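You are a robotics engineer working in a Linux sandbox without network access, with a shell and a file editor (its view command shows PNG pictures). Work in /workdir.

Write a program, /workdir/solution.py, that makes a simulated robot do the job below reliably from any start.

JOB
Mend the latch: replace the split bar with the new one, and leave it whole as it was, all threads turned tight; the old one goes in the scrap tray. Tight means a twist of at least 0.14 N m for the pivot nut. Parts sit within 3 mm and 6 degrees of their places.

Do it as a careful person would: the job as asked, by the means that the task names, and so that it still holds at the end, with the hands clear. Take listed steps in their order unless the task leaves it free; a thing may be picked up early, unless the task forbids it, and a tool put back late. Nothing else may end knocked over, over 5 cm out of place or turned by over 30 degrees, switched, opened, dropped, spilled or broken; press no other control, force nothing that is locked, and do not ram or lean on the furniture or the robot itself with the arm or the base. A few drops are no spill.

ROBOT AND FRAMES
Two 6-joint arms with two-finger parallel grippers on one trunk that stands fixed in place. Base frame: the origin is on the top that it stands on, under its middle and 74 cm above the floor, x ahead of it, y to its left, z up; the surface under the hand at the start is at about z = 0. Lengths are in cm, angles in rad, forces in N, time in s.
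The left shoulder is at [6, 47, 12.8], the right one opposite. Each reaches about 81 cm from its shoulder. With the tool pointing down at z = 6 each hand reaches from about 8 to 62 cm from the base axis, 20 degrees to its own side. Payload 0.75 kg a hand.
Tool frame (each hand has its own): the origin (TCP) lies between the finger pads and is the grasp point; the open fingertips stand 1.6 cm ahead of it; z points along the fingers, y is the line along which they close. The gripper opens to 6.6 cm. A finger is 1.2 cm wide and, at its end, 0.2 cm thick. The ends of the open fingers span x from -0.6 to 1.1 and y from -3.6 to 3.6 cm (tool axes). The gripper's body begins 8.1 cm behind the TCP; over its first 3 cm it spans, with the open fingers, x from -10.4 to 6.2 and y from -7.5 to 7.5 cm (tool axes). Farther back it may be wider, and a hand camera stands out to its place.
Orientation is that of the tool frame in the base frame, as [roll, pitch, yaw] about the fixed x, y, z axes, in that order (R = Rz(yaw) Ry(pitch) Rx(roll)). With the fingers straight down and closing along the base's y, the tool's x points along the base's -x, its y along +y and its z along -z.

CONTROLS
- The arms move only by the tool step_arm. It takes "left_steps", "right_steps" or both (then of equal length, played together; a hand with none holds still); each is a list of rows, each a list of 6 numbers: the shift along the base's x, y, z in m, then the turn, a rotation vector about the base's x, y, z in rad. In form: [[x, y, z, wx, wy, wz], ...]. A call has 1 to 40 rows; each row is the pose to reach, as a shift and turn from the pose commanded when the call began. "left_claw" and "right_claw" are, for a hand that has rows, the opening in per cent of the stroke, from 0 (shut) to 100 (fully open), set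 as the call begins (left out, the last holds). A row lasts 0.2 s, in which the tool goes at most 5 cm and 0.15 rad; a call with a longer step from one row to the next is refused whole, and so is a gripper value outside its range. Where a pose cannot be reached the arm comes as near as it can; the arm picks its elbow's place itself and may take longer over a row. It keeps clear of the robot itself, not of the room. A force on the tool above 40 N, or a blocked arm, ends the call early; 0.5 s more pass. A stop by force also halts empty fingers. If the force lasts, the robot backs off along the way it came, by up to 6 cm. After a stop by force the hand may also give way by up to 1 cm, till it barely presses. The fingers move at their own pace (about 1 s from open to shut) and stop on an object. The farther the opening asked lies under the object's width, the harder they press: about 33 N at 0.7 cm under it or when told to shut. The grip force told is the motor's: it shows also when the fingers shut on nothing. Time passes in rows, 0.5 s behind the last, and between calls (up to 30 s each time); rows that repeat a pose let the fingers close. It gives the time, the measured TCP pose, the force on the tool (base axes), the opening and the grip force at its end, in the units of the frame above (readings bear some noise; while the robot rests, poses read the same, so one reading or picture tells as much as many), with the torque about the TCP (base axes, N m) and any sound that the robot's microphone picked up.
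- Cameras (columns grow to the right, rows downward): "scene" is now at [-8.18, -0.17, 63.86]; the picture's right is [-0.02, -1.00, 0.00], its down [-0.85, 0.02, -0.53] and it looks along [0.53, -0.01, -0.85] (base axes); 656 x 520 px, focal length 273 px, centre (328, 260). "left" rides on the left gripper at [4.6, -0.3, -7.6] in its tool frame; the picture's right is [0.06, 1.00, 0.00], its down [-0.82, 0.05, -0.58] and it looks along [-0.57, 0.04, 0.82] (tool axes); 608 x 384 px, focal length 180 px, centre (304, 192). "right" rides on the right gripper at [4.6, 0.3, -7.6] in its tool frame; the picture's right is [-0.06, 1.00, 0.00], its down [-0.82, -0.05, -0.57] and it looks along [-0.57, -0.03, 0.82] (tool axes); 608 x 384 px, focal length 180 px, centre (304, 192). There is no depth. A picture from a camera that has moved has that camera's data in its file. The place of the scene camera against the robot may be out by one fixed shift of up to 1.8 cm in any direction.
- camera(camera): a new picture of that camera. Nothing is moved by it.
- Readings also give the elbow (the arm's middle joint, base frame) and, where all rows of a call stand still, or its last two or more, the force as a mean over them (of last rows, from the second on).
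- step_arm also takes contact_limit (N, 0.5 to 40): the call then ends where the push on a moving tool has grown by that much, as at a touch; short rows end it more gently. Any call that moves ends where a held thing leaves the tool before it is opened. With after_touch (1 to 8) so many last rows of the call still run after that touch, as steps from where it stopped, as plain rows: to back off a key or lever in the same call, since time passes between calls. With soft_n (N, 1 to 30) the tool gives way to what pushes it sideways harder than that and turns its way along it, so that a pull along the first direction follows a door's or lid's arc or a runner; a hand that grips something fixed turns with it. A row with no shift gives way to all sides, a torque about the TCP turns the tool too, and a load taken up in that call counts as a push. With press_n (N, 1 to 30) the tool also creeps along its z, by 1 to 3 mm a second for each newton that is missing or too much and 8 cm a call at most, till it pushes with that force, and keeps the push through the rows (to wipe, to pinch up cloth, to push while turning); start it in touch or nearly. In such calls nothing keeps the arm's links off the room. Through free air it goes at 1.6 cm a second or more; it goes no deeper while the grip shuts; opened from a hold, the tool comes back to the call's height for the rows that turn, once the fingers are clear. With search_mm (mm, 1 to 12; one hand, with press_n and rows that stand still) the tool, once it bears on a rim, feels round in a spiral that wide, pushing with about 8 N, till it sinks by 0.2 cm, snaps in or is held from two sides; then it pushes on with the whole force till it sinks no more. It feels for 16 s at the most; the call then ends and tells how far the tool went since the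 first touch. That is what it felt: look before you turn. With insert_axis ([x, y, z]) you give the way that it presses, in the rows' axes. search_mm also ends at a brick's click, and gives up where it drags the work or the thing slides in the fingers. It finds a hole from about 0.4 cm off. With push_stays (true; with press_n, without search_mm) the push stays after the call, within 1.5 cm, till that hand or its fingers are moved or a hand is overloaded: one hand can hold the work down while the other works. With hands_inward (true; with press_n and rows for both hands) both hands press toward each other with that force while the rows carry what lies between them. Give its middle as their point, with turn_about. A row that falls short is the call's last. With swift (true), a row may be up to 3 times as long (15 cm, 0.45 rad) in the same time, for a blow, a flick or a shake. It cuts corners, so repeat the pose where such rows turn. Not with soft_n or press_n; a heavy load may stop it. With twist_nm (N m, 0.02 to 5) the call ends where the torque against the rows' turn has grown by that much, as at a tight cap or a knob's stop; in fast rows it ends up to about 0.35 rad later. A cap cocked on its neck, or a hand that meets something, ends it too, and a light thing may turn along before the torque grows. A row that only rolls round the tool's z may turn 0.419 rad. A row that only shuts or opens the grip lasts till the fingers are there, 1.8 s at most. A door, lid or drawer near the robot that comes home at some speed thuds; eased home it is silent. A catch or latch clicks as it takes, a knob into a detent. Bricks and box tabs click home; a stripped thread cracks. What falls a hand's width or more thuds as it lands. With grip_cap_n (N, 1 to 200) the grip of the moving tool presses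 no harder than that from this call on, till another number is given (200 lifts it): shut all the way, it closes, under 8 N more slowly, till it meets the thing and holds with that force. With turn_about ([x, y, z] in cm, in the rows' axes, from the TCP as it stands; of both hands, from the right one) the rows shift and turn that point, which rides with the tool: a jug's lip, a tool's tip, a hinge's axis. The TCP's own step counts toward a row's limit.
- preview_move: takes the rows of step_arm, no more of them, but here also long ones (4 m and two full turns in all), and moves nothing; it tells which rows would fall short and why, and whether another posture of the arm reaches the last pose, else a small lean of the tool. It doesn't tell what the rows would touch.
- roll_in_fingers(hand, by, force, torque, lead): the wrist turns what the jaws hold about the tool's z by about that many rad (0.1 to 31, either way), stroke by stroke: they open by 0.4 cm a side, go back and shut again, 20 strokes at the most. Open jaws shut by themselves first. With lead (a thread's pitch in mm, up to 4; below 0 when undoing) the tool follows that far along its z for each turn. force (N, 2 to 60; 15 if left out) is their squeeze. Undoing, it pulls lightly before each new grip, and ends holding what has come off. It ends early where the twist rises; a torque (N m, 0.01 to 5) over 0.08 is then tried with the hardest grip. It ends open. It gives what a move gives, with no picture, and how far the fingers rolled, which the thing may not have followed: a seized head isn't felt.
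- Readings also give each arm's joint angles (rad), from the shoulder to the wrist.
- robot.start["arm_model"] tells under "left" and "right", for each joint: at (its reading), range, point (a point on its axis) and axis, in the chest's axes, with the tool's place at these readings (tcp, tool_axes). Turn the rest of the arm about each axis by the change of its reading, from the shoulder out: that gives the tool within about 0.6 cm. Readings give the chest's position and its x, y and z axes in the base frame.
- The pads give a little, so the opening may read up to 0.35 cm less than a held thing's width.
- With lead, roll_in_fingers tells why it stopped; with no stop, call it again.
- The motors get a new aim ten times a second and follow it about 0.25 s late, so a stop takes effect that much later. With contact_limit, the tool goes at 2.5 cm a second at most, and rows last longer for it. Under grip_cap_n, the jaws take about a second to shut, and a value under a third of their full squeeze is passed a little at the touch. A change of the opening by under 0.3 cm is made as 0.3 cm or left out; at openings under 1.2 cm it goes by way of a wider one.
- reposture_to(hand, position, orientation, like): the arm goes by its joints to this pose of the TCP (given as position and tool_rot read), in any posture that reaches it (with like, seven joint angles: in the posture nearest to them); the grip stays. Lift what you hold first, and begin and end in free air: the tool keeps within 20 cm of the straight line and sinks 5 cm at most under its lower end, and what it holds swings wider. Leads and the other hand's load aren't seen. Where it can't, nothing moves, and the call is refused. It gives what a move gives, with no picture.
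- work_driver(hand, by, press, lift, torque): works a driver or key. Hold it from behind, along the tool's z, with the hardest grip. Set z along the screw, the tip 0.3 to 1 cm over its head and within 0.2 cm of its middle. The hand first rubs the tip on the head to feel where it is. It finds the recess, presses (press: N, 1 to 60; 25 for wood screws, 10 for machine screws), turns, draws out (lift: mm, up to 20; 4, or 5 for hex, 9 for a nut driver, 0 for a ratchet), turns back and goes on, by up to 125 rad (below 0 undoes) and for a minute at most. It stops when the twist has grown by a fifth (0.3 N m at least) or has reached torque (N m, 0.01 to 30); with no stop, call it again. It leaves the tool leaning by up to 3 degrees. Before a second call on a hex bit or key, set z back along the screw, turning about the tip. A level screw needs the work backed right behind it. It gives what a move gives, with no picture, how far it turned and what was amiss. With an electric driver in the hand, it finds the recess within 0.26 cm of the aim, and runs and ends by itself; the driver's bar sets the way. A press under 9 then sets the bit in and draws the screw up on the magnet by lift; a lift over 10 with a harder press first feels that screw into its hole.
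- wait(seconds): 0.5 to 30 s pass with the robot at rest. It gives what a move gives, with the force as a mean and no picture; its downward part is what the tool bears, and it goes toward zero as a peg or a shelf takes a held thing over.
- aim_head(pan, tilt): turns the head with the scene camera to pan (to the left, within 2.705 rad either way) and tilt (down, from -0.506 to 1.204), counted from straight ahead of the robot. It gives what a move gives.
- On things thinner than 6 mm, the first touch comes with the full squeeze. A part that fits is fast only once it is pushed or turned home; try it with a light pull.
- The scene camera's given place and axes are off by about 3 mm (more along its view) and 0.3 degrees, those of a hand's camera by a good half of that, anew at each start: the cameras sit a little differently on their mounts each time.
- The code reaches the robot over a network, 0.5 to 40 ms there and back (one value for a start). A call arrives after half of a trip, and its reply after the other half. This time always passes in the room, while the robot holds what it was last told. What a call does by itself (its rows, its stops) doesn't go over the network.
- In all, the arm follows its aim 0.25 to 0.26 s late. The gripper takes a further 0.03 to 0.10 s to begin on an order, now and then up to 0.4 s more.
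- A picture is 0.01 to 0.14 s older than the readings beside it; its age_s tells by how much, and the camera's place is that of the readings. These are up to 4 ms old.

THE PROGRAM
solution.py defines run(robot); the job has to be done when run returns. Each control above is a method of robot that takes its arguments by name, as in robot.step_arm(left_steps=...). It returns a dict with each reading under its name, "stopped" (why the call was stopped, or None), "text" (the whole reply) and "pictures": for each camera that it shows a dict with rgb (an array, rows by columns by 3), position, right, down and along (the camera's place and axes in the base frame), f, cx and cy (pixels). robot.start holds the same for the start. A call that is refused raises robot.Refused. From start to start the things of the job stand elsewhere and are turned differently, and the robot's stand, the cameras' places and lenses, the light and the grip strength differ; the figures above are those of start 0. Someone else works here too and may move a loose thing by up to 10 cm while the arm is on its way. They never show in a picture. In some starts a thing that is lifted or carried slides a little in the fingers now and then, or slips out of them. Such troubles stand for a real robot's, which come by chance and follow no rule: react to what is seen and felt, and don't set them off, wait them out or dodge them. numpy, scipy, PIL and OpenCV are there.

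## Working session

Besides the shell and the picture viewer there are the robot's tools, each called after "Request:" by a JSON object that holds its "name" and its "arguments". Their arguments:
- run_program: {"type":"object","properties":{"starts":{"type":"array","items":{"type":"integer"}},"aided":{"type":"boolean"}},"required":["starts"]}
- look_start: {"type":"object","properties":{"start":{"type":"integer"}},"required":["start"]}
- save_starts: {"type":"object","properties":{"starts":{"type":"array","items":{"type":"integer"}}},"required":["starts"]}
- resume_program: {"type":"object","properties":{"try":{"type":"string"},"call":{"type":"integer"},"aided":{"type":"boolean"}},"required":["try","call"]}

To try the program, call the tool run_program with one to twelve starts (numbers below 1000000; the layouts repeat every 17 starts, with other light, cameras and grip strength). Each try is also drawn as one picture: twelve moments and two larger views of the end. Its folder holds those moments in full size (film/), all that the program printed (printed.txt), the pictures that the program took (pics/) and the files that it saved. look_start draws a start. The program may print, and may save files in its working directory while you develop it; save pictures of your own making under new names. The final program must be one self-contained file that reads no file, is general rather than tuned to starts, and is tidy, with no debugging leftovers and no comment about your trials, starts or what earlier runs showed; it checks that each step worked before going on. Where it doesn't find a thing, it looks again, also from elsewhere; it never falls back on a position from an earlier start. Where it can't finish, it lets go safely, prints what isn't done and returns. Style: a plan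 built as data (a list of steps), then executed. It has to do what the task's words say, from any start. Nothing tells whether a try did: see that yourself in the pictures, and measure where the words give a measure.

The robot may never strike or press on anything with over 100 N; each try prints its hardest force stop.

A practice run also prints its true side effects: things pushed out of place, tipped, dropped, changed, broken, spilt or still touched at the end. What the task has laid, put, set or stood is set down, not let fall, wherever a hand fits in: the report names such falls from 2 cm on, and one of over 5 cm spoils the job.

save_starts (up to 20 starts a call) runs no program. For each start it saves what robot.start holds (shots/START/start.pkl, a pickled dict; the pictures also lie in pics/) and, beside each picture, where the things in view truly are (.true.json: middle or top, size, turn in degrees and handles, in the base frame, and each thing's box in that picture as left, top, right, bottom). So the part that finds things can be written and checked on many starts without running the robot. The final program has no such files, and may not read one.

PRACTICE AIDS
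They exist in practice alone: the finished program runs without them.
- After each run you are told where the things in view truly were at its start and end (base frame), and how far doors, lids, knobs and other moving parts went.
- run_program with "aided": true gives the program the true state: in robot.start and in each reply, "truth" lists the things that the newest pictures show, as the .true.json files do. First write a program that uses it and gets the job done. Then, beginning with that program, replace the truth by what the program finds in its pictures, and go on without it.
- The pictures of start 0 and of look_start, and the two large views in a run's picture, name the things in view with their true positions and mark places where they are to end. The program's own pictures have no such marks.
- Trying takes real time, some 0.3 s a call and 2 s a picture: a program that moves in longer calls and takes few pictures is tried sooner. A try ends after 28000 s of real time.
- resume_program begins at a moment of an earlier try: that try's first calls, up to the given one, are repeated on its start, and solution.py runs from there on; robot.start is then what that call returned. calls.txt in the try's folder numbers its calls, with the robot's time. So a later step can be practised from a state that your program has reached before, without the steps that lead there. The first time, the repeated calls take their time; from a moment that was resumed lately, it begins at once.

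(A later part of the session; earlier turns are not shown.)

```bash
cd /workdir && cat src/d_arms.py src/e_bench.py
```

```text
# ---------------------------------------------------------------- arms

JOINTS = [0, 1, 3, 4, 5, 6]
PLAY = np.array([0.0045, 0.011, 0.007, 0.0015, 0.002, 0.0045])  # lag of each joint under friction
SAG = -0.021  # the tool's pitch lags its command by this much under gravity
STROKE = 6.6
WRIST_LENGTH = 20.0
FULL_REACH = 58.5
ROLL_LIMIT = 2.85


class Mishap(Exception):
    """Something went otherwise than planned."""


def downward(x, y, z, yaw):
    """A tool pose with the fingers down; at yaw 0 the hand's camera is on the -x side."""
    return flat(x, y, z, yaw) @ pose(rotation=np.diag([-1.0, 1.0, -1.0]))


def difference(goal, start):
    return np.concatenate([goal[:3, 3] - start[:3, 3], rotvec(goal @ inverse(start))])


def displaced(frame, change):
    return pose(frame[:3, 3] + change[:3], rotation(change[3:]) @ frame[:3, :3])


class Hand:
    """One arm. Poses given to it are true ones: `error` leads from the read pose to the true."""

    def __init__(self, robot, name):
        self.robot, self.name = robot, name
        self.side = 1 if name == "left" else -1
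        self.model = robot.start["arm_model"][name]
        self.chest = pose(robot.start["chest position"], np.transpose(robot.start["chest axes"]))
        self.shoulder = apply(self.chest, self.model["point"][1])
        self.note(robot.start)
        self.mount = inverse(self.read) @ Picture(robot.start["pictures"][name]).camera
        self.error = np.zeros(6)
        self.sighted = False
        self.slack = np.zeros(6)
        self.held = self.hold = None
        self.heard = ""

    def note(self, reply):
        self.read = pose(reply[self.name + "_position"],
                         Rotation.from_euler("xyz", reply[self.name + "_tool_rot"]).as_matrix())
        self.angles = np.array(reply[self.name + "_joint angles"])[JOINTS]
        self.width = reply[self.name + "_width"]
        self.force = np.array(reply[self.name + "_wrist_force"])
        self.torque = np.array(reply[self.name + "_ft_torque"])

    @property
    def tool(self):
        return displaced(self.read, self.error)

    @property
    def emptied(self):
        return self.held is not None and self.width < 1.2

    def picture(self):
        picture = Picture(self.robot.camera(camera=self.name)["pictures"][self.name])
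        self.read = picture.camera @ inverse(self.mount)
        picture.camera = self.tool @ self.mount
        return picture

    def fingers(self):
        return [(model, self.tool @ pose((0, side * self.width / 2, 0)))
                for side, model in FINGERS.items()]

    def kinematics(self, angles):
        """The tool's pose and the Jacobian at these joint angles."""
        frame, axes, points = self.chest, [], []
        for joint, angle in zip(JOINTS, angles):
            axis, point = np.array(self.model["axis"][joint]), self.model["point"][joint]
            axes.append(frame[:3, :3] @ axis)
            points.append(apply(frame, point))
            frame = frame @ turned(np.eye(4), axis * (angle - self.model["at"][joint]), point)
        tool = frame @ pose(self.model["tcp"], np.transpose(self.model["tool_axes"]))
        return tool, np.hstack([np.cross(axes, tool[:3, 3] - points), axes]).T

    def bearing(self, point):
        return np.arctan2(*(point - self.shoulder)[1::-1])

    def roll(self, tool):
        """How far the wrist is turned from its middle at this pose, seen from above."""
        return wrap(heading(tool) - np.pi - self.bearing(tool[:3, 3]))

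    def strain(self, tool):
        """Zero for an easy pose, over one for a pose out of reach."""
        stretch = norm(apply(displaced(tool, -self.error), (0, 0, -WRIST_LENGTH)) - self.shoulder)
        return max(0, 1 + (stretch - FULL_REACH) / 8, 1 + (abs(self.roll(tool)) - ROLL_LIMIT) / 0.2)

    def path(self, start, goal, pivot=(0, 0, 0), stride=2.5, swing=0.12):
        """Poses that take a point of the tool straight to its goal, within the wrist's range."""
        spin = (self.roll(goal) - self.roll(start)
                + self.bearing(goal[:3, 3]) - self.bearing(start[:3, 3]))
        lean = rotvec(inverse(flat(0, 0, 0, spin)) @ goal @ inverse(start))
        origin = apply(start, pivot)
        shift = apply(goal, pivot) - origin
        angle = abs(spin) + norm(lean)
        count = int(max((norm(shift) + angle * norm(pivot)) / stride, angle / swing)) + 1
        return [shifted(turned(turned(start, lean * part, origin), UP * spin * part, origin),
                        shift * part) for part in np.arange(1, count + 1) / count]

    @staticmethod
    def aim(tool, jacobian, slack):
        """The command under which the arm rests at this pose."""
        return displaced(tool, jacobian @ (slack * PLAY) + (0, 0, 0, *SAG * jacobian[3:, 4]))

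    def command(self, rows, opening=None, **options):
        """Play rows of shifts and turns; tell why they were stopped, if so."""
        options[self.name + "_steps"] = (np.array(rows) / (100, 100, 100, 1, 1, 1)).tolist()
        if opening is not None:
            options[self.name + "_claw"] = float(np.clip(100 * opening / STROKE, 0, 100))
        reply, before = self.robot.step_arm(**options), self.angles
        self.note(reply)
        self.slack = np.where(np.abs(self.angles - before) > 0.3 * PLAY,
                              np.sign(self.angles - before), self.slack)
        self.heard = " ".join(line for line in reply["text"].splitlines() if "heard" in line)
        if self.emptied:
            raise Mishap(f"the {self.held} slipped out of the {self.name} hand")
        return reply["stopped"]

    def follow(self, path, opening=None, **options):
        """Go through these poses, leading each joint by its play; tell why it stopped, if so."""
        while path:
            angles, slack = self.angles, self.slack
            model, jacobian = self.kinematics(angles)
            offset, aim = difference(self.read, model), self.aim(self.read, jacobian, slack)
            rows = []
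            while path and len(rows) < 38 and not (rows and norm(rows[-1][3:]) > 2.8):
                goal, before = displaced(path.pop(0), -self.error), angles
                for _ in range(2):
                    change = np.linalg.solve(jacobian, difference(goal, displaced(model, offset)))
                    angles = angles + np.clip(change, -0.3, 0.3)
                    model, jacobian = self.kinematics(angles)
                slack = np.where(np.abs(angles - before) > 0.15 * PLAY, np.sign(angles - before), slack)
                rows.append(difference(self.aim(goal, jacobian, slack), aim))
            rows = self.eased(rows)
            stopped = self.command(rows + rows[-1:], opening, **options)
            self.slack = np.zeros(6) if stopped else np.clip(slack + (angles - self.angles) / PLAY, -1, 1)
            if stopped or norm(difference(goal, self.read)[:3]) > 4:
                return stopped or "it fell short"
        return None

    @staticmethod
    def eased(rows):
        """The rows with any step that is too long for one row cut down to size."""
        result, last = [], np.eye(4)
        for row in rows:
            step = difference(displaced(np.eye(4), row), last)
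            last = displaced(last, step / max(1, norm(step[:3]) / 4.8, norm(step[3:]) / 0.148))
            result.append(difference(last, np.eye(4)))
        return result

    def move(self, goal, opening=None, stride=2.5, **options):
        return self.follow(self.path(self.tool, goal, stride=stride), opening, **options)

    def settle(self, goal, tolerance=0.15):
        """Close in on a pose nearby; tell how far off the tool stays."""
        for attempt in range(6):
            miss = difference(goal, self.tool)
            off = max(norm(miss[:3] * (1, 1, 0.6)), 8 * norm(miss[3:]))
            if off < tolerance or attempt == 5:
                return off
            if self.move(goal):
                raise Mishap(f"the {self.name} hand met something")

    def approach(self, goal):
        """Come down to a pose nearby, each time from the same side, so that friction repeats."""
        jacobian = self.kinematics(self.angles)[1]
        descent = np.linalg.solve(jacobian, (0, 0, -1, 0, 0, 0))
        sense = np.where(descent > 0, 1, -1)
        run_up = jacobian @ (-sense * np.maximum(1.2 * np.abs(descent), 4 * PLAY))
        for _ in range(5):
            change = difference(goal, self.tool) + jacobian @ ((sense - self.slack) * PLAY)
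            self.command(self.eased([change + run_up * part
                                     for part in (1, 1, 1, 0.7, 0.4, 0.2, 0.05, 0, 0)]))
            self.slack = sense
            miss = difference(goal, self.tool)
            if max(norm(miss[:3] * (1, 1, 0.6)), 15 * norm(miss[3:])) < 0.14:
                return

    def shove(self, direction, reach):
        """Push sideways and let off again with the wrist alone, which has the least friction."""
        wrist = self.kinematics(self.angles)[1][:, 3:5]
        row = wrist @ np.linalg.solve(wrist[:2], direction / norm(direction)) * reach
        self.command([row * part for part in (0.2, 0.4, 0.6, 0.8, 1, 1, 0.5, 0.1)])

    def jaws(self, opening, **options):
        self.command(np.zeros((1, 6)), opening, **options)

    def spin(self, angle, pace=0.4, **options):
        """Turn the last joint alone, anticlockwise from above; tell why it stopped, if so."""
        axis = -self.aim(self.read, self.kinematics(self.angles)[1], self.slack)[:3, 2]
        calls = int(abs(angle) / pace / 39) + 1
        count = int(abs(angle) / calls / pace) + 1
        rows = [[0, 0, 0, *(axis * angle / calls * (k + 1) / count)] for k in range(count)]
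        for _ in range(calls):
            stopped = self.command(rows, **options)
            if stopped:
                return stopped
        return None

# ---------------------------------------------------------------- the bench and what lies on it

BOARD_TOP = 2.2
SEATS = {"old bar": flat(0, 0, BOARD_TOP), "new bar": flat(0, 0, BOARD_TOP),
         "staple": flat(0.62, -16, BOARD_TOP), "nut": flat(0, 0, 3.68)}
WIDTHS = {"old bar": 2.8, "new bar": 2.8, "staple": 2.4, "nut": 3.0}
TRAVEL_HEIGHT = 11.0
HEAD_AIMS = [(0.0, 1.0), (0.4, 1.15), (-0.4, 1.15), (0.0, 0.8)]
LOOKOUTS = [(30, 10), (30, -10), (18, 25), (18, -25), (36, 30), (36, -30)]


def middle(name):
    """The pose of the middle of a thing's underside, in its own frame."""
    corners = MODELS[name].corners
    return flat(*(corners.min(0) + corners.max(0))[:2] / 2)


def footprint(name, place, height=0.6):
    """Points all over a thing, at this height above its underside."""
    low, high = MODELS[name].corners.min(0), MODELS[name].corners.max(0)
    return apply(place, [(x, y, height) for x in np.linspace(low[0], high[0], 3)
                         for y in np.linspace(low[1], high[1], 19)])


def clearance(points, things):
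    """About how far the points stay from the things."""
    least = np.inf
    for model, place in things:
        local = apply(inverse(place), points)
        for solid in model.solids:
            least = min(least, (local @ solid.planes[:, :3].T + solid.planes[:, 3]).max(1).min())
    return least


def spreads(shift, rise, lean, yaw):
    return (shift, shift, rise, lean * DEG, lean * DEG, yaw * DEG)


def likelier(first, second):
    """The first fit, unless the picture bears out the second much better."""
    return second if second.support > first.support + 0.15 else first


class Bench:
    """Where things are believed to be, and the looking that keeps the belief true."""

    def __init__(self, robot):
        self.robot = robot
        self.hands = [Hand(robot, "left"), Hand(robot, "right")]
        self.places = {}
        self.last_seen = {}
        self.fitted = {"old bar", "staple", "nut"}
        self.scene_error = np.eye(4)

    def holder(self, name):
        return next((hand for hand in self.hands if hand.held == name), None)

    def place(self, name):
        hand = self.holder(name)
        return hand.tool @ hand.hold if hand else self.places[name]

    def on_board(self, name):
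        """A part's pose in the board's frame."""
        return inverse(self.places["board"]) @ self.place(name)

    def unseated(self, name):
        """How far a part is from its seat: across, and upward."""
        miss = (self.on_board(name) - SEATS[name])[:3, 3]
        return norm(miss[:2]), miss[2]

    def things(self, *but):
        return [(MODELS[name], self.place(name)) for name in self.places if name not in but]

    def forget(self, name):
        self.last_seen[name] = (self.places.pop(name) @ middle(name))[:2, 3]
        self.fitted.discard(name)

    def park(self, hand):
        goal = downward(24, 36 * hand.side, 25, 0)
        if norm(difference(goal, hand.tool)[:3]) > 4:
            above = shifted(hand.tool, UP * np.clip(25 - hand.tool[2, 3], 0, 8))
            if hand.follow(hand.path(hand.tool, above) + hand.path(above, goal, stride=4)):
                raise Mishap(f"the {hand.name} hand did not get back")

    def travel(self, hand, goal, opening=None):
        """Take the empty hand up, across and down to a pose, with the other one out of the way."""
        for other in self.hands:
            if other is not hand:
                self.park(other)
        corners = [hand.tool] + [shifted(frame, UP * max(0, TRAVEL_HEIGHT - frame[2, 3]))
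                                 for frame in (hand.tool, goal)] + [goal]
        path = [frame for a, b in zip(corners, corners[1:]) for frame in hand.path(a, b, stride=3.5)]
        if hand.follow(path, opening):
            raise Mishap(f"the {hand.name} hand did not get through")

    # Checking what is expected in a hand's picture.

    def sight_board(self, hand, picture):
        """Learn from the board where the hand truly is; tell whether the board was seen."""
        board = self.places["board"]
        with_hand = hand.fingers() + ([(MODELS[hand.held], self.place(hand.held))] if hand.held else [])
        found = Fit(None)
        for spread in (spreads(0.35, 0.3, 1.2, 1.2), spreads(1.0, 0.8, 3, 3))[not hand.sighted:]:
            if found.support < 0.85:
                found = likelier(found, fit(picture, MODELS["board"], board, pose(hand.tool[:3, 3]),
                                            spread, with_hand, self.things("board", hand.held)))
        if found.support < 0.65 or found.extent < 50:
            return False
        hand.error = difference(board @ inverse(found.pose) @ hand.tool, hand.read)
        hand.sighted = True
        picture.camera = hand.tool @ hand.mount
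        return True

    def sight_held(self, hand, picture):
        """Learn how the held part lies in the fingers; tell whether it was seen."""
        name = hand.held
        droop = 4 if name.endswith("bar") else 1
        found = Fit(None)
        for spread in ((0.25, 0.15, 0.15, 0.8 * DEG, droop * DEG, 1 * DEG),
                       (0.9, 0.2, 0.6, 1.5 * DEG, (4 + droop) * DEG, 1.5 * DEG)):
            if found.support < 0.85:
                found = likelier(found, fit(picture, MODELS[name], self.place(name), hand.tool,
                                            spread, hand.fingers() + self.things(name)))
        if found.support < 0.5:
            return False
        hand.hold = inverse(hand.tool) @ found.pose
        return True

    def sight_part(self, hand, name, doubt=1.0):
        """Take a picture and learn where a loose thing lies; tell how far it was from the belief."""
        picture = hand.picture()
        rise, lean = (0.12, 0.5) if self.sight_board(hand, picture) else (0.5, 1.5)
        guess = self.places[name]
        pivot, others = guess @ middle(name), hand.fingers() + self.things(name)
        found = fit(picture, MODELS[name], guess, pivot,
                    spreads(0.7 * doubt, rise, lean, 3.5 * doubt), others)
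        if found.support < 0.85:
            found = likelier(found, max(
                fit(picture, MODELS[name], guess, pivot, spreads(1.2, 0.8, 4, 6), others),
                self.best_match(picture, name, hand), key=lambda one: one.support))
        if found.support < 0.6:
            self.forget(name)
            raise Mishap(f"the {name} is not where it was")
        self.places[name] = found.pose
        corners = MODELS[name].corners
        return np.linalg.norm(apply(found.pose, corners) - apply(guess, corners), axis=1).max()

    # Searching.

    def restings(self, picture, name, x, y, yaw):
        """Where a thing's middle may be that seems to lie here on the bench: on it, or on something."""
        if name not in SEATS:
            yield flat(x, y, 0, yaw)
            return
        eye, others = picture.camera[:3, 3], self.things(name)
        for level in (0, BOARD_TOP, 4.2):
            spot = flat(*(eye + ((x, y, 1) - eye) * (1 - level / (eye[2] - 1)))[:2], 0, yaw)
            points = footprint(name, spot @ inverse(middle(name)), 0.1)
            ground = next((z for z in np.arange(0, 7, 0.2) if clearance(points + UP * z, others) > 0), 7)
            if level == 0 or abs(ground - level) < 1.2:
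                yield shifted(spot, UP * (ground if abs(ground - level) < 1.2 else 0))

    def best_match(self, picture, name, hand=None):
        """The likeliest pose of a thing anywhere in a picture."""
        model, resting = MODELS[name], inverse(middle(name))
        others = self.things(name) + (hand.fingers() if hand else [])
        riders = [(MODELS[part], SEATS[part]) for part in sorted(self.fitted) if name == "board"]
        spread = spreads(1, 0.5, 2, 4) if hand else spreads(1, 1 if riders else 0.2, 0.4, 2)
        best = Fit(None)
        for x, y, yaw in candidates(picture, model, resting, others, riders, 3):
            for turn in (0,) if name in ("nut", "staple", "tray") else (0, np.pi):
                for pivot in self.restings(picture, name, x, y, yaw + turn):
                    found = fit(picture, model, pivot @ resting, pivot, spread, others,
                                [(part, pivot @ resting @ seat) for part, seat in riders])
                    if found.extent > (12 if hand else 4) and found.support > best.support:
                        best = found
            if best.support > 0.85:
                break
        return best

    def overview(self, aim):
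        """A picture from the head, with the empty hands out of the way."""
        for hand in self.hands:
            if not any(one.held for one in self.hands):
                self.park(hand)
        self.robot.aim_head(pan=aim[0], tilt=aim[1])
        picture = Picture(self.robot.camera(camera="scene")["pictures"]["scene"])
        picture.camera = self.scene_error @ picture.camera
        return picture

    def close_view(self, spot):
        """The nearer hand and its picture of the bench round a spot."""
        hand = self.hands[0 if spot[1] > 0 else 1]
        toward = np.array([*spot, 0]) - hand.shoulder * (1, 1, 0)
        stand = hand.shoulder + toward * np.clip(norm(toward) + 5, 22, 50) / norm(toward)
        self.travel(hand, downward(*stand[:2], 20, hand.bearing(stand)), STROKE)
        picture = hand.picture()
        self.sight_board(hand, picture)
        return hand, picture

    def views(self, name):
        """Pictures from one place after another, each with the hand that took it."""
        busy = [hand for hand in self.hands if hand.held]
        if name in self.last_seen:
            yield (busy[0], busy[0].picture()) if busy else self.close_view(self.last_seen[name])
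        for aim in HEAD_AIMS[:3]:
            yield None, self.overview(aim)
        for spot in [] if busy else LOOKOUTS:
            yield self.close_view(spot)

    def locate(self, name):
        """Search for a thing, unless its place is known."""
        if name in self.places:
            return
        for hand, picture in self.views(name):
            found = self.best_match(picture, name, hand)
            if found.support > 0.72:
                self.places[name] = found.pose
                if name in SEATS and self.unseated(name)[0] < 0.5 and self.unseated(name)[1] < 2.2:
                    self.fitted.add(name)
                return
        raise Mishap(f"the {name} is nowhere to be seen")

    def survey(self):
        """Find the latch board, which gives the frame for all else, then the tray and the new bar."""
        for aim in HEAD_AIMS:
            if "board" not in self.places:
                found = self.best_match(self.overview(aim), "board")
                if found.support > 0.7:
                    board = flat(*found.pose[:2, 3], 0, heading(found.pose))
                    self.scene_error = pose(-UP * found.pose[2, 3])
                    self.places = {"board": board,
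                                   **{name: board @ SEATS[name] for name in sorted(self.fitted)}}
        if "board" not in self.places:
            raise Mishap("the latch is nowhere to be seen")
        self.locate("tray")
        self.locate("new bar")
```

```bash
cd /workdir && cat src/f_routes.py src/h_plan.py
```

```text
# ---------------------------------------------------------------- grips and routes

CARRY_HEIGHT = {"old bar": 7.0, "new bar": 7.0, "staple": 5.6, "nut": 5.4}
GAPE = 1.5  # how much wider than a part the fingers open


def bar_grip(along, yaw=-np.pi / 2):
    """A grip this far from the hole; at the default yaw the camera looks along the bar at the hole."""
    return downward(0, -along, 1.85, yaw)


def grips(name, purpose):
    """Tool poses in a part's frame by which to "mount", "unmount" or just "move" it, best first."""
    if name == "nut":
        return [downward(0, 0, 2.3, turn * np.pi / 4) for turn in range(8)]
    if name == "staple":
        return [downward(0, 0, 3.25, yaw) for yaw in (0, np.pi)]
    if purpose == "move":
        return [bar_grip(along, yaw) for along in (13, 16, 8, 19, 5, 22)
                for yaw in (-np.pi / 2, np.pi / 2)]
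    return [bar_grip(along) for along in ((1.5,) if purpose == "mount" else (1.5, 4, 5.5, 7))]


def raised(place, height):
    return shifted(place, UP * max(0, height - place[2, 3]))


class Router:
    """Chooses hands, grips and ways by which the parts can be moved."""

    def __init__(self, bench):
        self.bench = bench

    def crowding(self, points):
        """How far points reach toward the robot itself, or past the latch where tall things stand."""
        local = apply(inverse(self.bench.places["board"]), points)
        depths = [np.minimum(local[:, 0] - 10, local[:, 1] + 34), local[:, 1] - 16,
                  7 - np.hypot(*points[:, :2].T)]
        depths += [16 - np.hypot(*(points - hand.shoulder)[:, :2].T) for hand in self.bench.hands]
        return max(0, np.max(depths))

    def effort(self, hand, name, place, grip):
        """How awkward it is to hold a part so at this place; infinite where it can't be done."""
        tool = place @ grip
        strain = hand.strain(raised(place, CARRY_HEIGHT[name]) @ grip)
        if strain > 1:
            return np.inf
        outside = [(x * (0.7 + 0.25 * rise), y * ((WIDTHS[name] + GAPE) / 2 + 0.3 + 0.4 * rise), 1.6 - rise)
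                   for x in (-1, 0, 1) for y in (-1, 1) for rise in (0.4, 1.5, 2.5)]
        room = clearance(apply(tool, outside), self.bench.things(name))
        trunk = np.hypot(*apply(tool, [(-10.4, 0, 0), (0, 0, 0), (6.2, 0, 0)])[:, :2].T).min()
        return (strain ** 2 + 0.03 * abs(hand.roll(tool))
                + 10 * max(0, 0.6 - room) + 0.3 * max(0, 11 - trunk))

    def takings(self, name, source, purpose):
        """The cost, hand and grip of each way to take a part that lies here."""
        return [(self.effort(hand, name, source, grip) + 0.1 * rank * (name != "nut"), hand, grip)
                for hand in self.bench.hands for rank, grip in enumerate(grips(name, purpose))]

    def best_leg(self, name, source, takings, targets):
        """The cost, hand, grip and target of the easiest way to move a part in one go."""
        best = (np.inf, None, None, None)
        for taking, hand, grip in takings:
            for target in targets if taking < best[0] else ():
                cost = (taking + self.effort(hand, name, target, grip)
                        + 0.15 * abs(hand.roll(target @ grip) - hand.roll(source @ grip))
                        + 0.01 * norm((target @ grip - source @ grip)[:3, 3]))
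                if cost < best[0]:
                    best = (cost, hand, grip, target)
        return best

    def free_spots(self, name):
        """Poses on the bench in front of the latch where a part can be laid, each with a cost."""
        others = self.bench.things(name)
        for x, y, turn in np.ndindex(5, 11, 18):
            place = flat(14 + 3 * x, 4 * y - 20, 0, turn * np.pi / 9) @ inverse(middle(name))
            points = footprint(name, place)
            room = clearance(points, others) if self.crowding(points - (2, 0, 0)) == 0 else 0
            if room > 1.2:
                yield place, 1.5 + max(0, 3 - room)

    def next_leg(self, name, targets, purpose):
        """Hand, grip and target for a part's next move; the target is a stopover if one is needed."""
        source, hand = self.bench.place(name), self.bench.holder(name)
        if hand:
            grip = inverse(hand.hold)
            any_way = [(0, hand, grip)]
            suits = purpose != "mount" or not name.endswith("bar") or (
                norm((grip - bar_grip(1.5))[:2, 3]) < 1.5 and grip[1, 0] > 0)
            direct = any_way if suits else []
        else:
            any_way = self.takings(name, source, "unmount" if name in self.bench.fitted else "move")
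            direct = self.takings(name, source, purpose) if purpose == "mount" else any_way
        best = self.best_leg(name, source, direct, targets)
        for spot, extra in self.free_spots(name) if best[0] > 3 else ():
            cost, *leg = self.best_leg(name, source, any_way, [spot])
            if cost + extra < best[0]:
                if targets:
                    cost += self.best_leg(name, spot, self.takings(name, spot, purpose), targets)[0]
                best = (cost + extra, *leg) if cost + extra < best[0] else best
        if best[0] == np.inf:
            raise Mishap(f"no hand can move the {name} from where it is")
        return best[1:]

    def route(self, hand, goal):
        """Tool poses that carry the held part level to a pose, turning it where there is room."""
        centre = hand.hold @ middle(hand.held)
        corners = apply(hand.hold, MODELS[hand.held].solids[0].corners)
        start, end = hand.tool, goal @ inverse(hand.hold)
        first, last = (start @ centre)[:3, 3], (end @ centre)[:3, 3]

        def cost(path):
            points = np.array([apply(tool, corners) for tool in path])
            return (sum(self.crowding(some) ** 2 + 100 * max(0, hand.strain(tool) - 1)
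                        for tool, some in zip(path, points)) + 0.02 * len(path))

        ways = [[start, end]]
        for x, part in np.ndindex(4, 5):
            via = first + (last - first) * part / 4
            via[0] = 20 + 4.5 * x
            ways.append([start, shifted(start, via - first), shifted(end, via - last), end])
        return min(([tool for a, b in zip(way, way[1:]) for tool in hand.path(a, b, centre[:3, 3], 2.0)]
                    for way in ways), key=cost)

# ---------------------------------------------------------------- the job

ASIDE = {"nut": flat(-4.4, 2.4, BOARD_TOP), "staple": flat(-5.4, -17, BOARD_TOP, np.pi / 2)}
TRAY_FLOOR = 0.4
TRAY_HALF = np.array([4.9, 14.9])
AJAR = 2.0 * DEG  # here the bar lies midway between the staple's legs
TIGHT = 0.14  # N m
WRIST_FRICTION = 0.12  # N m


def turnings(name, place):
    """The poses in which a part looks the same as in this one."""
    count = 12 if name == "nut" else 2
    return [place @ flat(0, 0, 0, 2 * np.pi * k / count) for k in range(count)]


class Mender(Handler):
    """The steps of the job. Each checks its result, and can be begun again after a mishap."""

    def put_aside(self, name):
        hand, target = self.fetch(name, turnings(name, self.places["board"] @ ASIDE[name]), "move")
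        self.lay(hand, target)

    def in_tray(self):
        place = inverse(self.places["tray"]) @ self.place("old bar")
        points = footprint("old bar", place, 0)
        return np.all(np.abs(points[:, :2]) < TRAY_HALF + 0.5) and points[:, 2].max() < 2

    def scrap(self):
        self.locate("tray")
        self.locate("old bar")
        if self.holder("old bar") or not self.in_tray():
            bed = flat(0, 0, TRAY_FLOOR)
            targets = [place @ inverse(middle("old bar"))
                       for place in turnings("tray", self.places["tray"] @ bed)]
            hand, target = self.fetch("old bar", targets, "move")
            target = inverse(self.places["tray"]) @ target
            if self.sight_part(hand, "tray") > 4:
                raise Mishap("the tray has moved")
            self.lay(hand, self.places["tray"] @ target)
        if not self.in_tray():
            raise Mishap("the old bar does not lie in the tray")

    def check_seated(self, hand, name, play):
        """Look at a part that was let go on the latch, and make sure that it is in its place."""
        self.sight_part(hand, name, 0.3)
        across, upward = self.unseated(name)
        if across > 0.5:
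            self.fitted.discard(name)
        if across > 0.35 or upward > play:
            raise Mishap(f"the {name} does not sit in its place")

    def fit_bar(self):
        seat = self.places["board"] @ SEATS["new bar"] @ flat(0, 0, 0, SWING)
        hand, _ = self.fetch("new bar", [seat], "mount")
        self.insert(hand, seat, rim=2.5, slack=0.2)
        self.fitted.add("new bar")
        hand.command([[0, 0, 0.5, 0, 0, 0]])
        self.swing(hand, AJAR)
        self.release(hand, 5)
        self.check_seated(hand, "new bar", 0.4)

    def fit_staple(self):
        seats = turnings("staple", self.places["board"] @ SEATS["staple"])
        hand, seat = self.fetch("staple", seats, "mount")
        self.insert(hand, seat, rim=1.25, slack=0.5)
        for force in (24, 30):
            hand.command(np.zeros((15, 6)), press_n=force, insert_axis=[0, 0, -1])
            if hand.heard:
                break
        else:
            if self.comes_off(hand):
                raise Mishap("the staple does not snap home")
        self.fitted.add("staple")
        self.release(hand, 5)
        self.places["staple"] = seat
        self.check_seated(hand, "staple", 0.4)

    def close_latch(self):
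        hand = self.holder("new bar")
        if not hand:
            self.locate("new bar")
            takings = [(self.router.effort(one, "new bar", self.places["new bar"], grip), one, grip)
                       for one in self.hands for grip in (bar_grip(5.5), bar_grip(7))]
            _, hand, grip = min(takings, key=lambda taking: taking[0])
            self.take(hand, "new bar", grip)
        self.swing(hand, 0)
        self.nudge(hand, -1 * DEG)
        self.release(hand, 5)
        self.check_seated(hand, "new bar", 0.4)
        if abs(heading(self.on_board("new bar"))) > 0.8 * DEG:
            raise Mishap("the latch is not closed")

    def start_nut(self):
        tip = flat(*self.places["board"][:2, 3], NUT_FREE)
        hand, _ = self.fetch("nut", turnings("nut", tip), "mount")
        hand.move(self.nut_grip(hand, SWEEP, NUT_FREE + 1.4))
        self.insert(hand, tip @ flat(0, 0, 0, heading(self.place("nut"))), rim=0.3, slack=0.15)
        self.fitted.add("nut")
        hand.spin(-SWEEP - hand.roll(hand.tool), 0.2)
        if self.comes_off(hand):
            self.fitted.discard("nut")
            raise Mishap("the nut does not catch its thread")

    def wind_home(self, hand):
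        """Turn the nut on in small steps; tell whether it has come up tight."""
        twists = []
        while len(twists) < 16 and hand.roll(hand.tool) > -ROLL_LIMIT + 0.04:
            hand.spin(-0.04)
            twists.append(hand.torque[2] - WRIST_FRICTION)
            if twists[-1] > 2.5 * TIGHT:
                return True
        return len(twists) == 16 and np.median(twists[-6:]) > 1.2 * TIGHT

    def tighten_nut(self):
        self.locate("nut")
        if "nut" not in self.fitted:
            self.start_nut()
        hand = self.holder("nut")
        if not hand:
            hand, grip, _ = self.router.next_leg("nut", turnings("nut", self.places["nut"]), "mount")
            self.take(hand, "nut", grip)
        home = SEATS["nut"][2, 3]
        height = np.clip(self.place("nut")[2, 3], home, NUT_FREE - STROKE_RISE)
        for _ in range(12):
            self.regrip(hand, SWEEP, height)
            stopped = hand.spin(-SWEEP - hand.roll(hand.tool), 0.145, twist_nm=0.08)
            height = max(home, height - STROKE_RISE)
            if stopped and self.wind_home(hand):
                break
        else:
            self.start_nut()
            raise Mishap("the nut did not come up tight, and was started anew")
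        self.release(hand, 5)
        self.places["nut"] = self.places["board"] @ SEATS["nut"]
        self.sight_part(hand, "nut", 0.3)
        if self.unseated("nut")[1] > 0.3:
            self.start_nut()
            raise Mishap("the nut was cocked, and was started anew")

    def inspect(self):
        """Look at the latch and into the tray once more, and take the hands away."""
        for name in ("new bar", "staple", "nut", "tray", "old bar"):
            self.locate(name)
        hand, _ = self.close_view((self.places["board"] @ middle("board"))[:2, 3])
        for name in ("staple", "nut", "new bar"):
            self.check_seated(hand, name, 0.4)
        if abs(heading(self.on_board("new bar"))) > 1.0 * DEG:
            self.close_latch()
        for hand in self.hands:
            self.park(hand)


PLAN = [
    ("find the latch, the tray and the new bar", Mender.survey, ()),
    ("unscrew the pivot nut and lay it aside", Mender.put_aside, ("nut",)),
    ("pull the staple off and lay it aside", Mender.put_aside, ("staple",)),
    ("lay the split bar in the scrap tray", Mender.scrap, ()),
    ("set the new bar on the stud", Mender.fit_bar, ()),
    ("press the staple back on", Mender.fit_staple, ()),
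    ("close the latch", Mender.close_latch, ()),
    ("start the pivot nut on its thread", Mender.start_nut, ()),
    ("turn the pivot nut tight", Mender.tighten_nut, ()),
    ("look the work over and take the hands clear", Mender.inspect, ()),
]
ATTEMPTS = 8


def succeeds(mender, action, *arguments):
    try:
        action(mender, *arguments)
        return True
    except (Mishap, mender.robot.Refused) as mishap:
        print("Mishap:", mishap)
        return False


def carry_out(mender, action, arguments):
    """Try a step till it works; every third time, begin again with empty hands."""
    for attempt in range(1, ATTEMPTS + 1):
        if succeeds(mender, action, *arguments):
            return True
        succeeds(mender, Mender.recover, attempt % 3 == 0)
    return False


def run(robot):
    mender = Mender(robot)
    for number, (title, action, arguments) in enumerate(PLAN):
        if not carry_out(mender, action, arguments):
            succeeds(mender, Mender.recover, True)
            for hand in mender.hands:
                succeeds(mender, Mender.park, hand)
            print("Not done:", "; ".join(step[0] for step in PLAN[number:]))
            return
        print("Done:", title)
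```

```bash
cd /workdir && cat src/g_skills.py; cat dev/build.py dev/full.py; cat dev/harness.py dev/s.sh dev/l.sh dev/p.sh; ls runs | tail
```

```text
# ---------------------------------------------------------------- handling

SWING = 5.7 * DEG  # here the bar is out from under the keeper, and still short of the staple's pin
SWEEP = 2.75  # the wrist turns the nut from this far on one side to as far on the other
STROKE_RISE = 0.11  # how far the nut travels in one such sweep
NUT_FREE = 4.4  # the height of the nut's underside where the thread ends


class Handler(Bench):
    """Taking, carrying, laying and fitting parts."""

    def __init__(self, robot):
        super().__init__(robot)
        self.router = Router(self)

    def look(self, hand):
        """At the latch: learn where the hand and what it holds truly are."""
        picture = hand.picture()
        if not self.sight_board(hand, picture):
            raise Mishap("the latch board is not in sight")
        if hand.held and not self.sight_held(hand, picture):
            raise Mishap(f"the {hand.held} is not in sight")

    def take(self, hand, name, grip):
        """Look at a part on the way down to it, and shut the fingers on it."""
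        self.travel(hand, shifted(self.places[name] @ grip, UP * 6), WIDTHS[name] + GAPE)
        for height, doubt in ((3.5, 1.0), (0, 0.4)):
            if name in self.fitted:
                self.look(hand)
            elif self.sight_part(hand, name, doubt) > 1 + 2.5 * doubt:
                raise Mishap(f"the {name} has moved")
            goal = shifted(self.places[name] @ grip, UP * height)
            if not height and hand.move(goal, contact_limit=20):
                raise Mishap(f"the fingers met something on their way to the {name}")
            hand.settle(goal, 0.25)
        self.grasp(hand, name, grip)

    def grasp(self, hand, name, grip):
        """Shut the fingers, which centres the part between them and squares it to the pads."""
        hand.jaws(0)
        if abs(hand.width - WIDTHS[name]) > 0.4:
            hand.jaws(WIDTHS[name] + GAPE)
            raise Mishap(f"the fingers did not get hold of the {name}")
        miss = difference(inverse(hand.tool) @ self.places[name] @ grip, np.eye(4))
        hand.held, hand.hold = name, displaced(np.eye(4), miss * (1, 0, 1, 0, 1, 0)) @ inverse(grip)

    def release(self, hand, rise=0.0):
        name = hand.held
        self.places[name], hand.held = self.place(name), None
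        hand.jaws(WIDTHS[name] + GAPE)
        if rise and hand.move(shifted(hand.tool, UP * rise)):
            raise Mishap(f"the fingers did not come clear of the {name}")

    def bring(self, hand, place, tolerance):
        """Close in on a pose for the held part."""
        hand.settle(place @ inverse(hand.hold), tolerance)

    def lift(self, hand):
        """Raise the held part straight up to its carrying height, and hold it level."""
        name = hand.held
        rise = CARRY_HEIGHT[name] - self.place(name)[2, 3]
        if rise > 0.5 and hand.move(shifted(hand.tool, UP * rise), stride=0.6):
            raise Mishap(f"the {name} is caught")
        self.fitted.discard(name)
        picture = hand.picture()
        self.sight_board(hand, picture)
        if not self.sight_held(hand, picture):
            raise Mishap(f"the {name} is not in sight")
        place = self.place(name)
        if apply(place, MODELS[name].corners)[:, 2].min() < CARRY_HEIGHT[name] - 1.3:
            hand.move(flat(*place[:2, 3], CARRY_HEIGHT[name], heading(place)) @ inverse(hand.hold))

    def carry(self, hand, target):
        """Take the held part to above a pose."""
        if hand.follow(self.router.route(hand, raised(target, CARRY_HEIGHT[hand.held]))):
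            raise Mishap(f"the {hand.held} did not get through")

    def lay(self, hand, target):
        """Set the held part down, let go, and see how it lies."""
        name = hand.held
        picture = hand.picture()
        self.sight_board(hand, picture)
        self.sight_held(hand, picture)
        self.bring(hand, shifted(target, UP * 3), 0.3)
        for _ in range(2):
            hand.move(shifted(target @ inverse(hand.hold), -UP * 0.9), stride=0.5, contact_limit=8)
            if (hand.tool - target @ inverse(hand.hold))[2, 3] < 0.8:
                break
        else:
            raise Mishap(f"something is in the way of the {name}")
        spot = self.place(name) @ middle(name)
        self.release(hand, 5)
        self.places[name] = flat(*spot[:2, 3], target[2, 3], heading(spot)) @ inverse(middle(name))
        self.sight_part(hand, name, 0.6)

    def fetch(self, name, targets, purpose):
        """Bring a part to above one of the targets, by a stopover if need be; give hand and target."""
        self.locate(name)
        for _ in range(3):
            hand = self.holder(name)
            if not hand:
                hand, grip, _ = self.router.next_leg(name, targets, purpose)
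                self.take(hand, name, grip)
            if name in self.fitted and name == "nut":
                self.unscrew(hand)
            elif name in self.fitted and name.endswith("bar"):
                self.swing(hand, SWING)
            self.lift(hand)
            target = self.router.next_leg(name, targets, purpose)[2]
            self.carry(hand, target)
            if any(target is one for one in targets):
                return hand, target
            self.lay(hand, target)
        raise Mishap(f"the {name} could not be brought to its place")

    def swing(self, hand, angle):
        """Turn the held bar about the stud."""
        for _ in range(5):
            self.look(hand)
            miss = angle - heading(self.on_board(hand.held))
            if abs(miss) < 0.5 * DEG:
                return
            if self.nudge(hand, miss):
                break
        raise Mishap(f"the {hand.held} does not swing")

    def nudge(self, hand, angle):
        goal = turned(hand.tool, UP * angle, self.places["board"][:3, 3])
        return hand.follow(hand.path(hand.tool, goal, swing=0.02))

    def insert(self, hand, seat, rim, slack):
        """Work the held part down its stud or pins, whose tops stand `rim` above its seat."""
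        self.look(hand)
        self.bring(hand, shifted(seat, UP * (rim + 1.2)), 0.5)
        self.look(hand)
        hand.approach(shifted(seat, UP * (rim + 0.45)) @ inverse(hand.hold))
        aim, shoves = hand.tool[2, 3], 0
        while shoves < 7 and aim > (seat @ inverse(hand.hold))[2, 3] - 1.5:
            if hand.tool[2, 3] - aim < 0.27:
                hand.command([[0, 0, -0.125, 0, 0, 0], [0, 0, -0.25, 0, 0, 0]])
                aim -= 0.25
                continue
            self.look(hand)
            miss = (seat - self.place(hand.held))[:3, 3]
            if miss[2] > -slack and norm(miss[:2]) < 0.3:
                return
            hand.shove(miss[:2], 0.7 + 0.12 * shoves)
            shoves += 1
        raise Mishap(f"the {hand.held} does not go on")

    def comes_off(self, hand):
        """Try the held part with a light pull."""
        height = hand.tool[2, 3]
        for _ in range(3):
            hand.command(np.zeros((5, 6)), press_n=4, insert_axis=[0, 0, 1])
            if hand.tool[2, 3] - height > 0.7:
                return True
            if hand.force[2] < -9:
                break
        return False

    def nut_grip(self, hand, roll, height):
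        """The tool's pose on the nut at this height on the stud, with the wrist at this turn."""
        stud = self.places["board"][:3, 3]
        return downward(*stud[:2], height + 2.3, hand.bearing(stud) + roll)

    def regrip(self, hand, roll, height):
        """Let go of the nut, turn the wrist back and take hold again."""
        self.release(hand)
        hand.spin(roll - hand.roll(hand.tool))
        hand.settle(self.nut_grip(hand, roll, height), 0.3)
        grip = grips("nut", "move")[0]
        self.places["nut"] = flat(*self.places["board"][:2, 3], height, heading(hand.tool @ inverse(grip)))
        self.grasp(hand, "nut", grip)

    def unscrew(self, hand):
        """Turn the held nut back, sweep by sweep, till it lifts off."""
        height = self.place("nut")[2, 3]
        for _ in range(14):
            angle = SWEEP - hand.roll(hand.tool)
            hand.spin(angle)
            height = min(height + STROKE_RISE * angle / (2 * SWEEP), NUT_FREE)
            if height > NUT_FREE - 0.25 and self.comes_off(hand):
                return
            self.regrip(hand, -SWEEP, height)
        raise Mishap("the nut does not come off")

    # After a mishap.

    def put_down(self, hand):
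        """Get a part out of the fingers: on a free spot if it can be carried there, else where it is."""
        name = hand.held
        try:
            if name not in self.fitted:
                self.lift(hand)
                spot = self.router.next_leg(name, [], "move")[2]
                self.carry(hand, spot)
                self.lay(hand, spot)
        except Mishap:
            if hand.held and not hand.emptied:
                hand.move(shifted(hand.tool, -UP * hand.tool[2, 3]), stride=0.5, contact_limit=10)
        if hand.held:
            self.release(hand)
            if name not in self.fitted:
                self.forget(name)

    def recover(self, let_go):
        """Note what has slipped away, lay down what is held if so asked, and raise the empty hands."""
        for hand in self.hands:
            if hand.emptied:
                name = hand.held
                self.release(hand)
                self.forget(name)
            if hand.held and let_go:
                self.put_down(hand)
            if not hand.held and hand.tool[2, 3] < TRAVEL_HEIGHT - 1:
                hand.move(raised(hand.tool, TRAVEL_HEIGHT))
"""build.py [script] [state.pkl]: concatenate src + harness + script into solution.py; 'final' leaves the harness out"""
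import sys, glob, re, base64, pickle, zlib
src = '\n'.join(open(f).read() for f in sorted(glob.glob('/workdir/src/*.py')))
if sys.argv[1] == 'final':
    src = ''.join(l for l in src.splitlines(True) if 'result.debug' not in l)
else:
    state = 'None'
    if len(sys.argv) > 2:
        st = pickle.load(open(sys.argv[2], 'rb'))
        for p in st['start']['pictures'].values(): p['rgb'] = p['rgb'][:8, :8].copy()
        state = "__import__('base64').b64decode(%r)" % base64.b64encode(pickle.dumps(st))
    src += open('/workdir/dev/harness.py').read() + '\nSTATE = ' + state + '\n' + open(sys.argv[1]).read()
open('/workdir/solution.py', 'w').write(src)
def run(robot):
    run_plan(robot, STATE)

# ================= development harness (not part of the final program)
import pickle as _pk, time as _time, os as _os
np.set_printoptions(precision=2, suppress=True, linewidth=200)
class Spy:
    def __init__(s, robot, start=None, n=0):
        s._r = robot; s.start = start or robot.start; s.Refused = robot.Refused; s.n = n; s.truth = []; s.last = dict(robot.start); s.shots = 0
    def __getattr__(s, name):
        f = getattr(s._r, name)
        def call(**kw):
            rep = f(**kw); s.n += 1
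            s.last.update({k: v for k, v in rep.items() if k != 'pictures'})
            if name == 'camera':
                s.truth = rep.get('truth', []); s.shots += 1
                tr = ' '.join('%s%s y%s t%s' % (t['name'].split()[-1] if 'bar' not in t['name'] else t['name'], t['centre'], t['yaw'], t.get('tilt')) for t in s.truth if t['name'] in ('split bar', 'new bar', 'latch staple', 'pivot nut'))
                print('#%d camera %s %s' % (s.n, kw['camera'], tr))
                d = dict(s.last); d['pictures'] = rep['pictures']; d['truth'] = s.truth
                if KEEP: _pk.dump(d, open('shot_%03d.pkl' % s.n, 'wb'))
                return rep
            h = 'left' if 'left_steps' in kw or kw.get('hand') == 'left' else 'right'
            rows = kw.get(h + '_steps')
            extra = {k: v for k, v in kw.items() if not k.endswith('_steps')}
            txt = [l for l in rep['text'].split('\n') if not l.startswith(('t:', 'left_', 'right_', 'chest', 'head ', 'left joints', 'right joints'))]
            print('#%d %s t%.0f' % (s.n, h[0] if name == 'step_arm' else name, rep.get('t', 0)), ('%dx%s' % (len(rows), np.array(rows[-1]) * (100, 100, 100, 1, 1, 1))) if rows else '', extra or '',
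                  'p', rep.get(h + '_position'), 'r', rep.get(h + '_tool_rot'), 'F', rep.get(h + '_wrist_force'), 'T', rep.get(h + '_ft_torque'), 'w', rep.get(h + '_width'), [t[:330] for t in txt] or '')
            return rep
        return call
KEEP = True
SPY = None
_fit = fit
def _draw(pic, r, sc=1.5):
    im = cv2.resize(np.clip(pic.rgb[..., ::-1] - 6, 0, 255).astype('u1'), None, fx=sc, fy=sc, interpolation=cv2.INTER_CUBIC)
    if hasattr(r, 'debug'):
        o, px, dist, st, miss = r.debug
        for p, n, d, s, m in zip(px, o.normal, dist, st, miss):
            q = (p + n * (d - m) + .5) * sc - .5
            cv2.circle(im, tuple((q * 16).astype(int)), 16, (0, 255, 0) if s > .5 and abs(m) < 1 else ((0, 0, 255) if s <= .5 else (255, 0, 255)), -1, cv2.LINE_AA, 4)
    return im
_count = [0]
def fit(picture, model, guess, pivot, spread, others=(), carried=(), **kw):
    r = _fit(picture, model, guess, pivot, spread, others, carried, **kw)
    name = [k for k, m in MODELS.items() if m is model][0]
    _count[0] += 1
    c = r.pose @ middle(name) if name != 'board' else r.pose
    print('     fit%d %s sup %.2f ext %.0f at %s yaw %.1f tilt %.1f change %s %s' % (_count[0], name, r.support, r.extent, c[:3, 3], heading(c) / DEG, tilt(c) / DEG, getattr(r, 'change', np.zeros(6))[:3], getattr(r, 'change', np.zeros(6))[3:] / DEG))
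    if KEEP:
        cv2.imwrite('fit_%03d.jpg' % _count[0], _draw(picture, r))
        mn = lambda things: [([k for k, m in {**MODELS, **FINGERS}.items() if m is t][0], p) for t, p in things]
        _pk.dump((SPY.n, picture.camera, name, guess, pivot, spread, mn(others), mn(carried)), open('fit_%03d.pkl' % _count[0], 'wb'))
    return r
def save_state(b, tag):
    st = dict(start={k: v for k, v in SPY.start.items()}, last=dict(SPY.last), n=SPY.n, bench={k: v for k, v in b.__dict__.items() if k not in ('robot', 'hands', 'router')},
              hands=[{k: v for k, v in h.__dict__.items() if k != 'robot'} for h in b.hands])
    _pk.dump(st, open('state_%03d.pkl' % SPY.n, 'wb')); print('=== state', SPY.n, tag)
def open_bench(robot, state=None):
    global SPY
    if state is None:
        SPY = Spy(robot); return Mender(SPY)
    st = _pk.loads(state)
    SPY = Spy(robot, st['start'], st['n']); SPY.last = st['last']
    b = Mender(SPY); b.__dict__.update(st['bench'])
    for h, d in zip(b.hands, st['hands']): h.__dict__.update(d)
    return b

def run_plan(robot, state=None, first=0, last=99):
    import traceback
    b = open_bench(robot, state)
    t0 = _time.time()
    for number, (title, action, arguments) in list(enumerate(PLAN))[first:last]:
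        ok = carry_out(b, action, arguments)
        print('@@@ step', number, title, 'OK' if ok else 'FAILED', 'calls', SPY.n, 'real %.0f s' % (_time.time() - t0))
        if not ok:
            succeeds(b, Mender.recover, True)
            return
        save_state(b, 'after step %d' % number)
#!/bin/bash
# summary of runs
for d in "$@"; do for r in runs/$d*; do echo "== $r"; grep -hE "^Mishap|@@@|heard|Traceback|Error|^Not done|stopped in row.*(blocked|above|40)" $r/printed.txt | sed -E 's/^(#[0-9]+) .*(heard[^]]*)\]/\1 \2/; s/^@@@ step ([0-9]) .* (OK|FAILED) calls ([0-9]+) real ([0-9]+) s/[\1 \2 #\3 \4s]/' | cut -c1-170 | tr '\n' ' '; echo; done; done
#!/bin/bash
# l.sh RUN FROM TO [width]: the log between two call numbers, compactly
awk -v a=$2 -v b=$3 '/^#[0-9]+ /{n=substr($1,2)+0} n>=a && n<=b' runs/$1*/printed.txt | sed -E 's/\["(left|right) joints allow[^"]*"(, )?/[/; s/ \[\]$//; s/  +/ /g; s/\[ /[/g; s/ \]/]/g; s/; the commanded pose.*//; s/\(left hand\)|\(right hand\)//' | cut -c1-${4:-200}
#!/bin/bash
# print a run's log compactly
sed -E 's/\["left joints allow[^"]*"(, )?/[/; s/\["right joints allow[^"]*"(, )?/[/; s/ \[\]$//' runs/$1*/printed.txt | cut -c1-${2:-260}
014_start1
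015_start1
016_start1
017_start1
018_start1
019_start1
020_start1
021_start1
022_start2
022_start3
```

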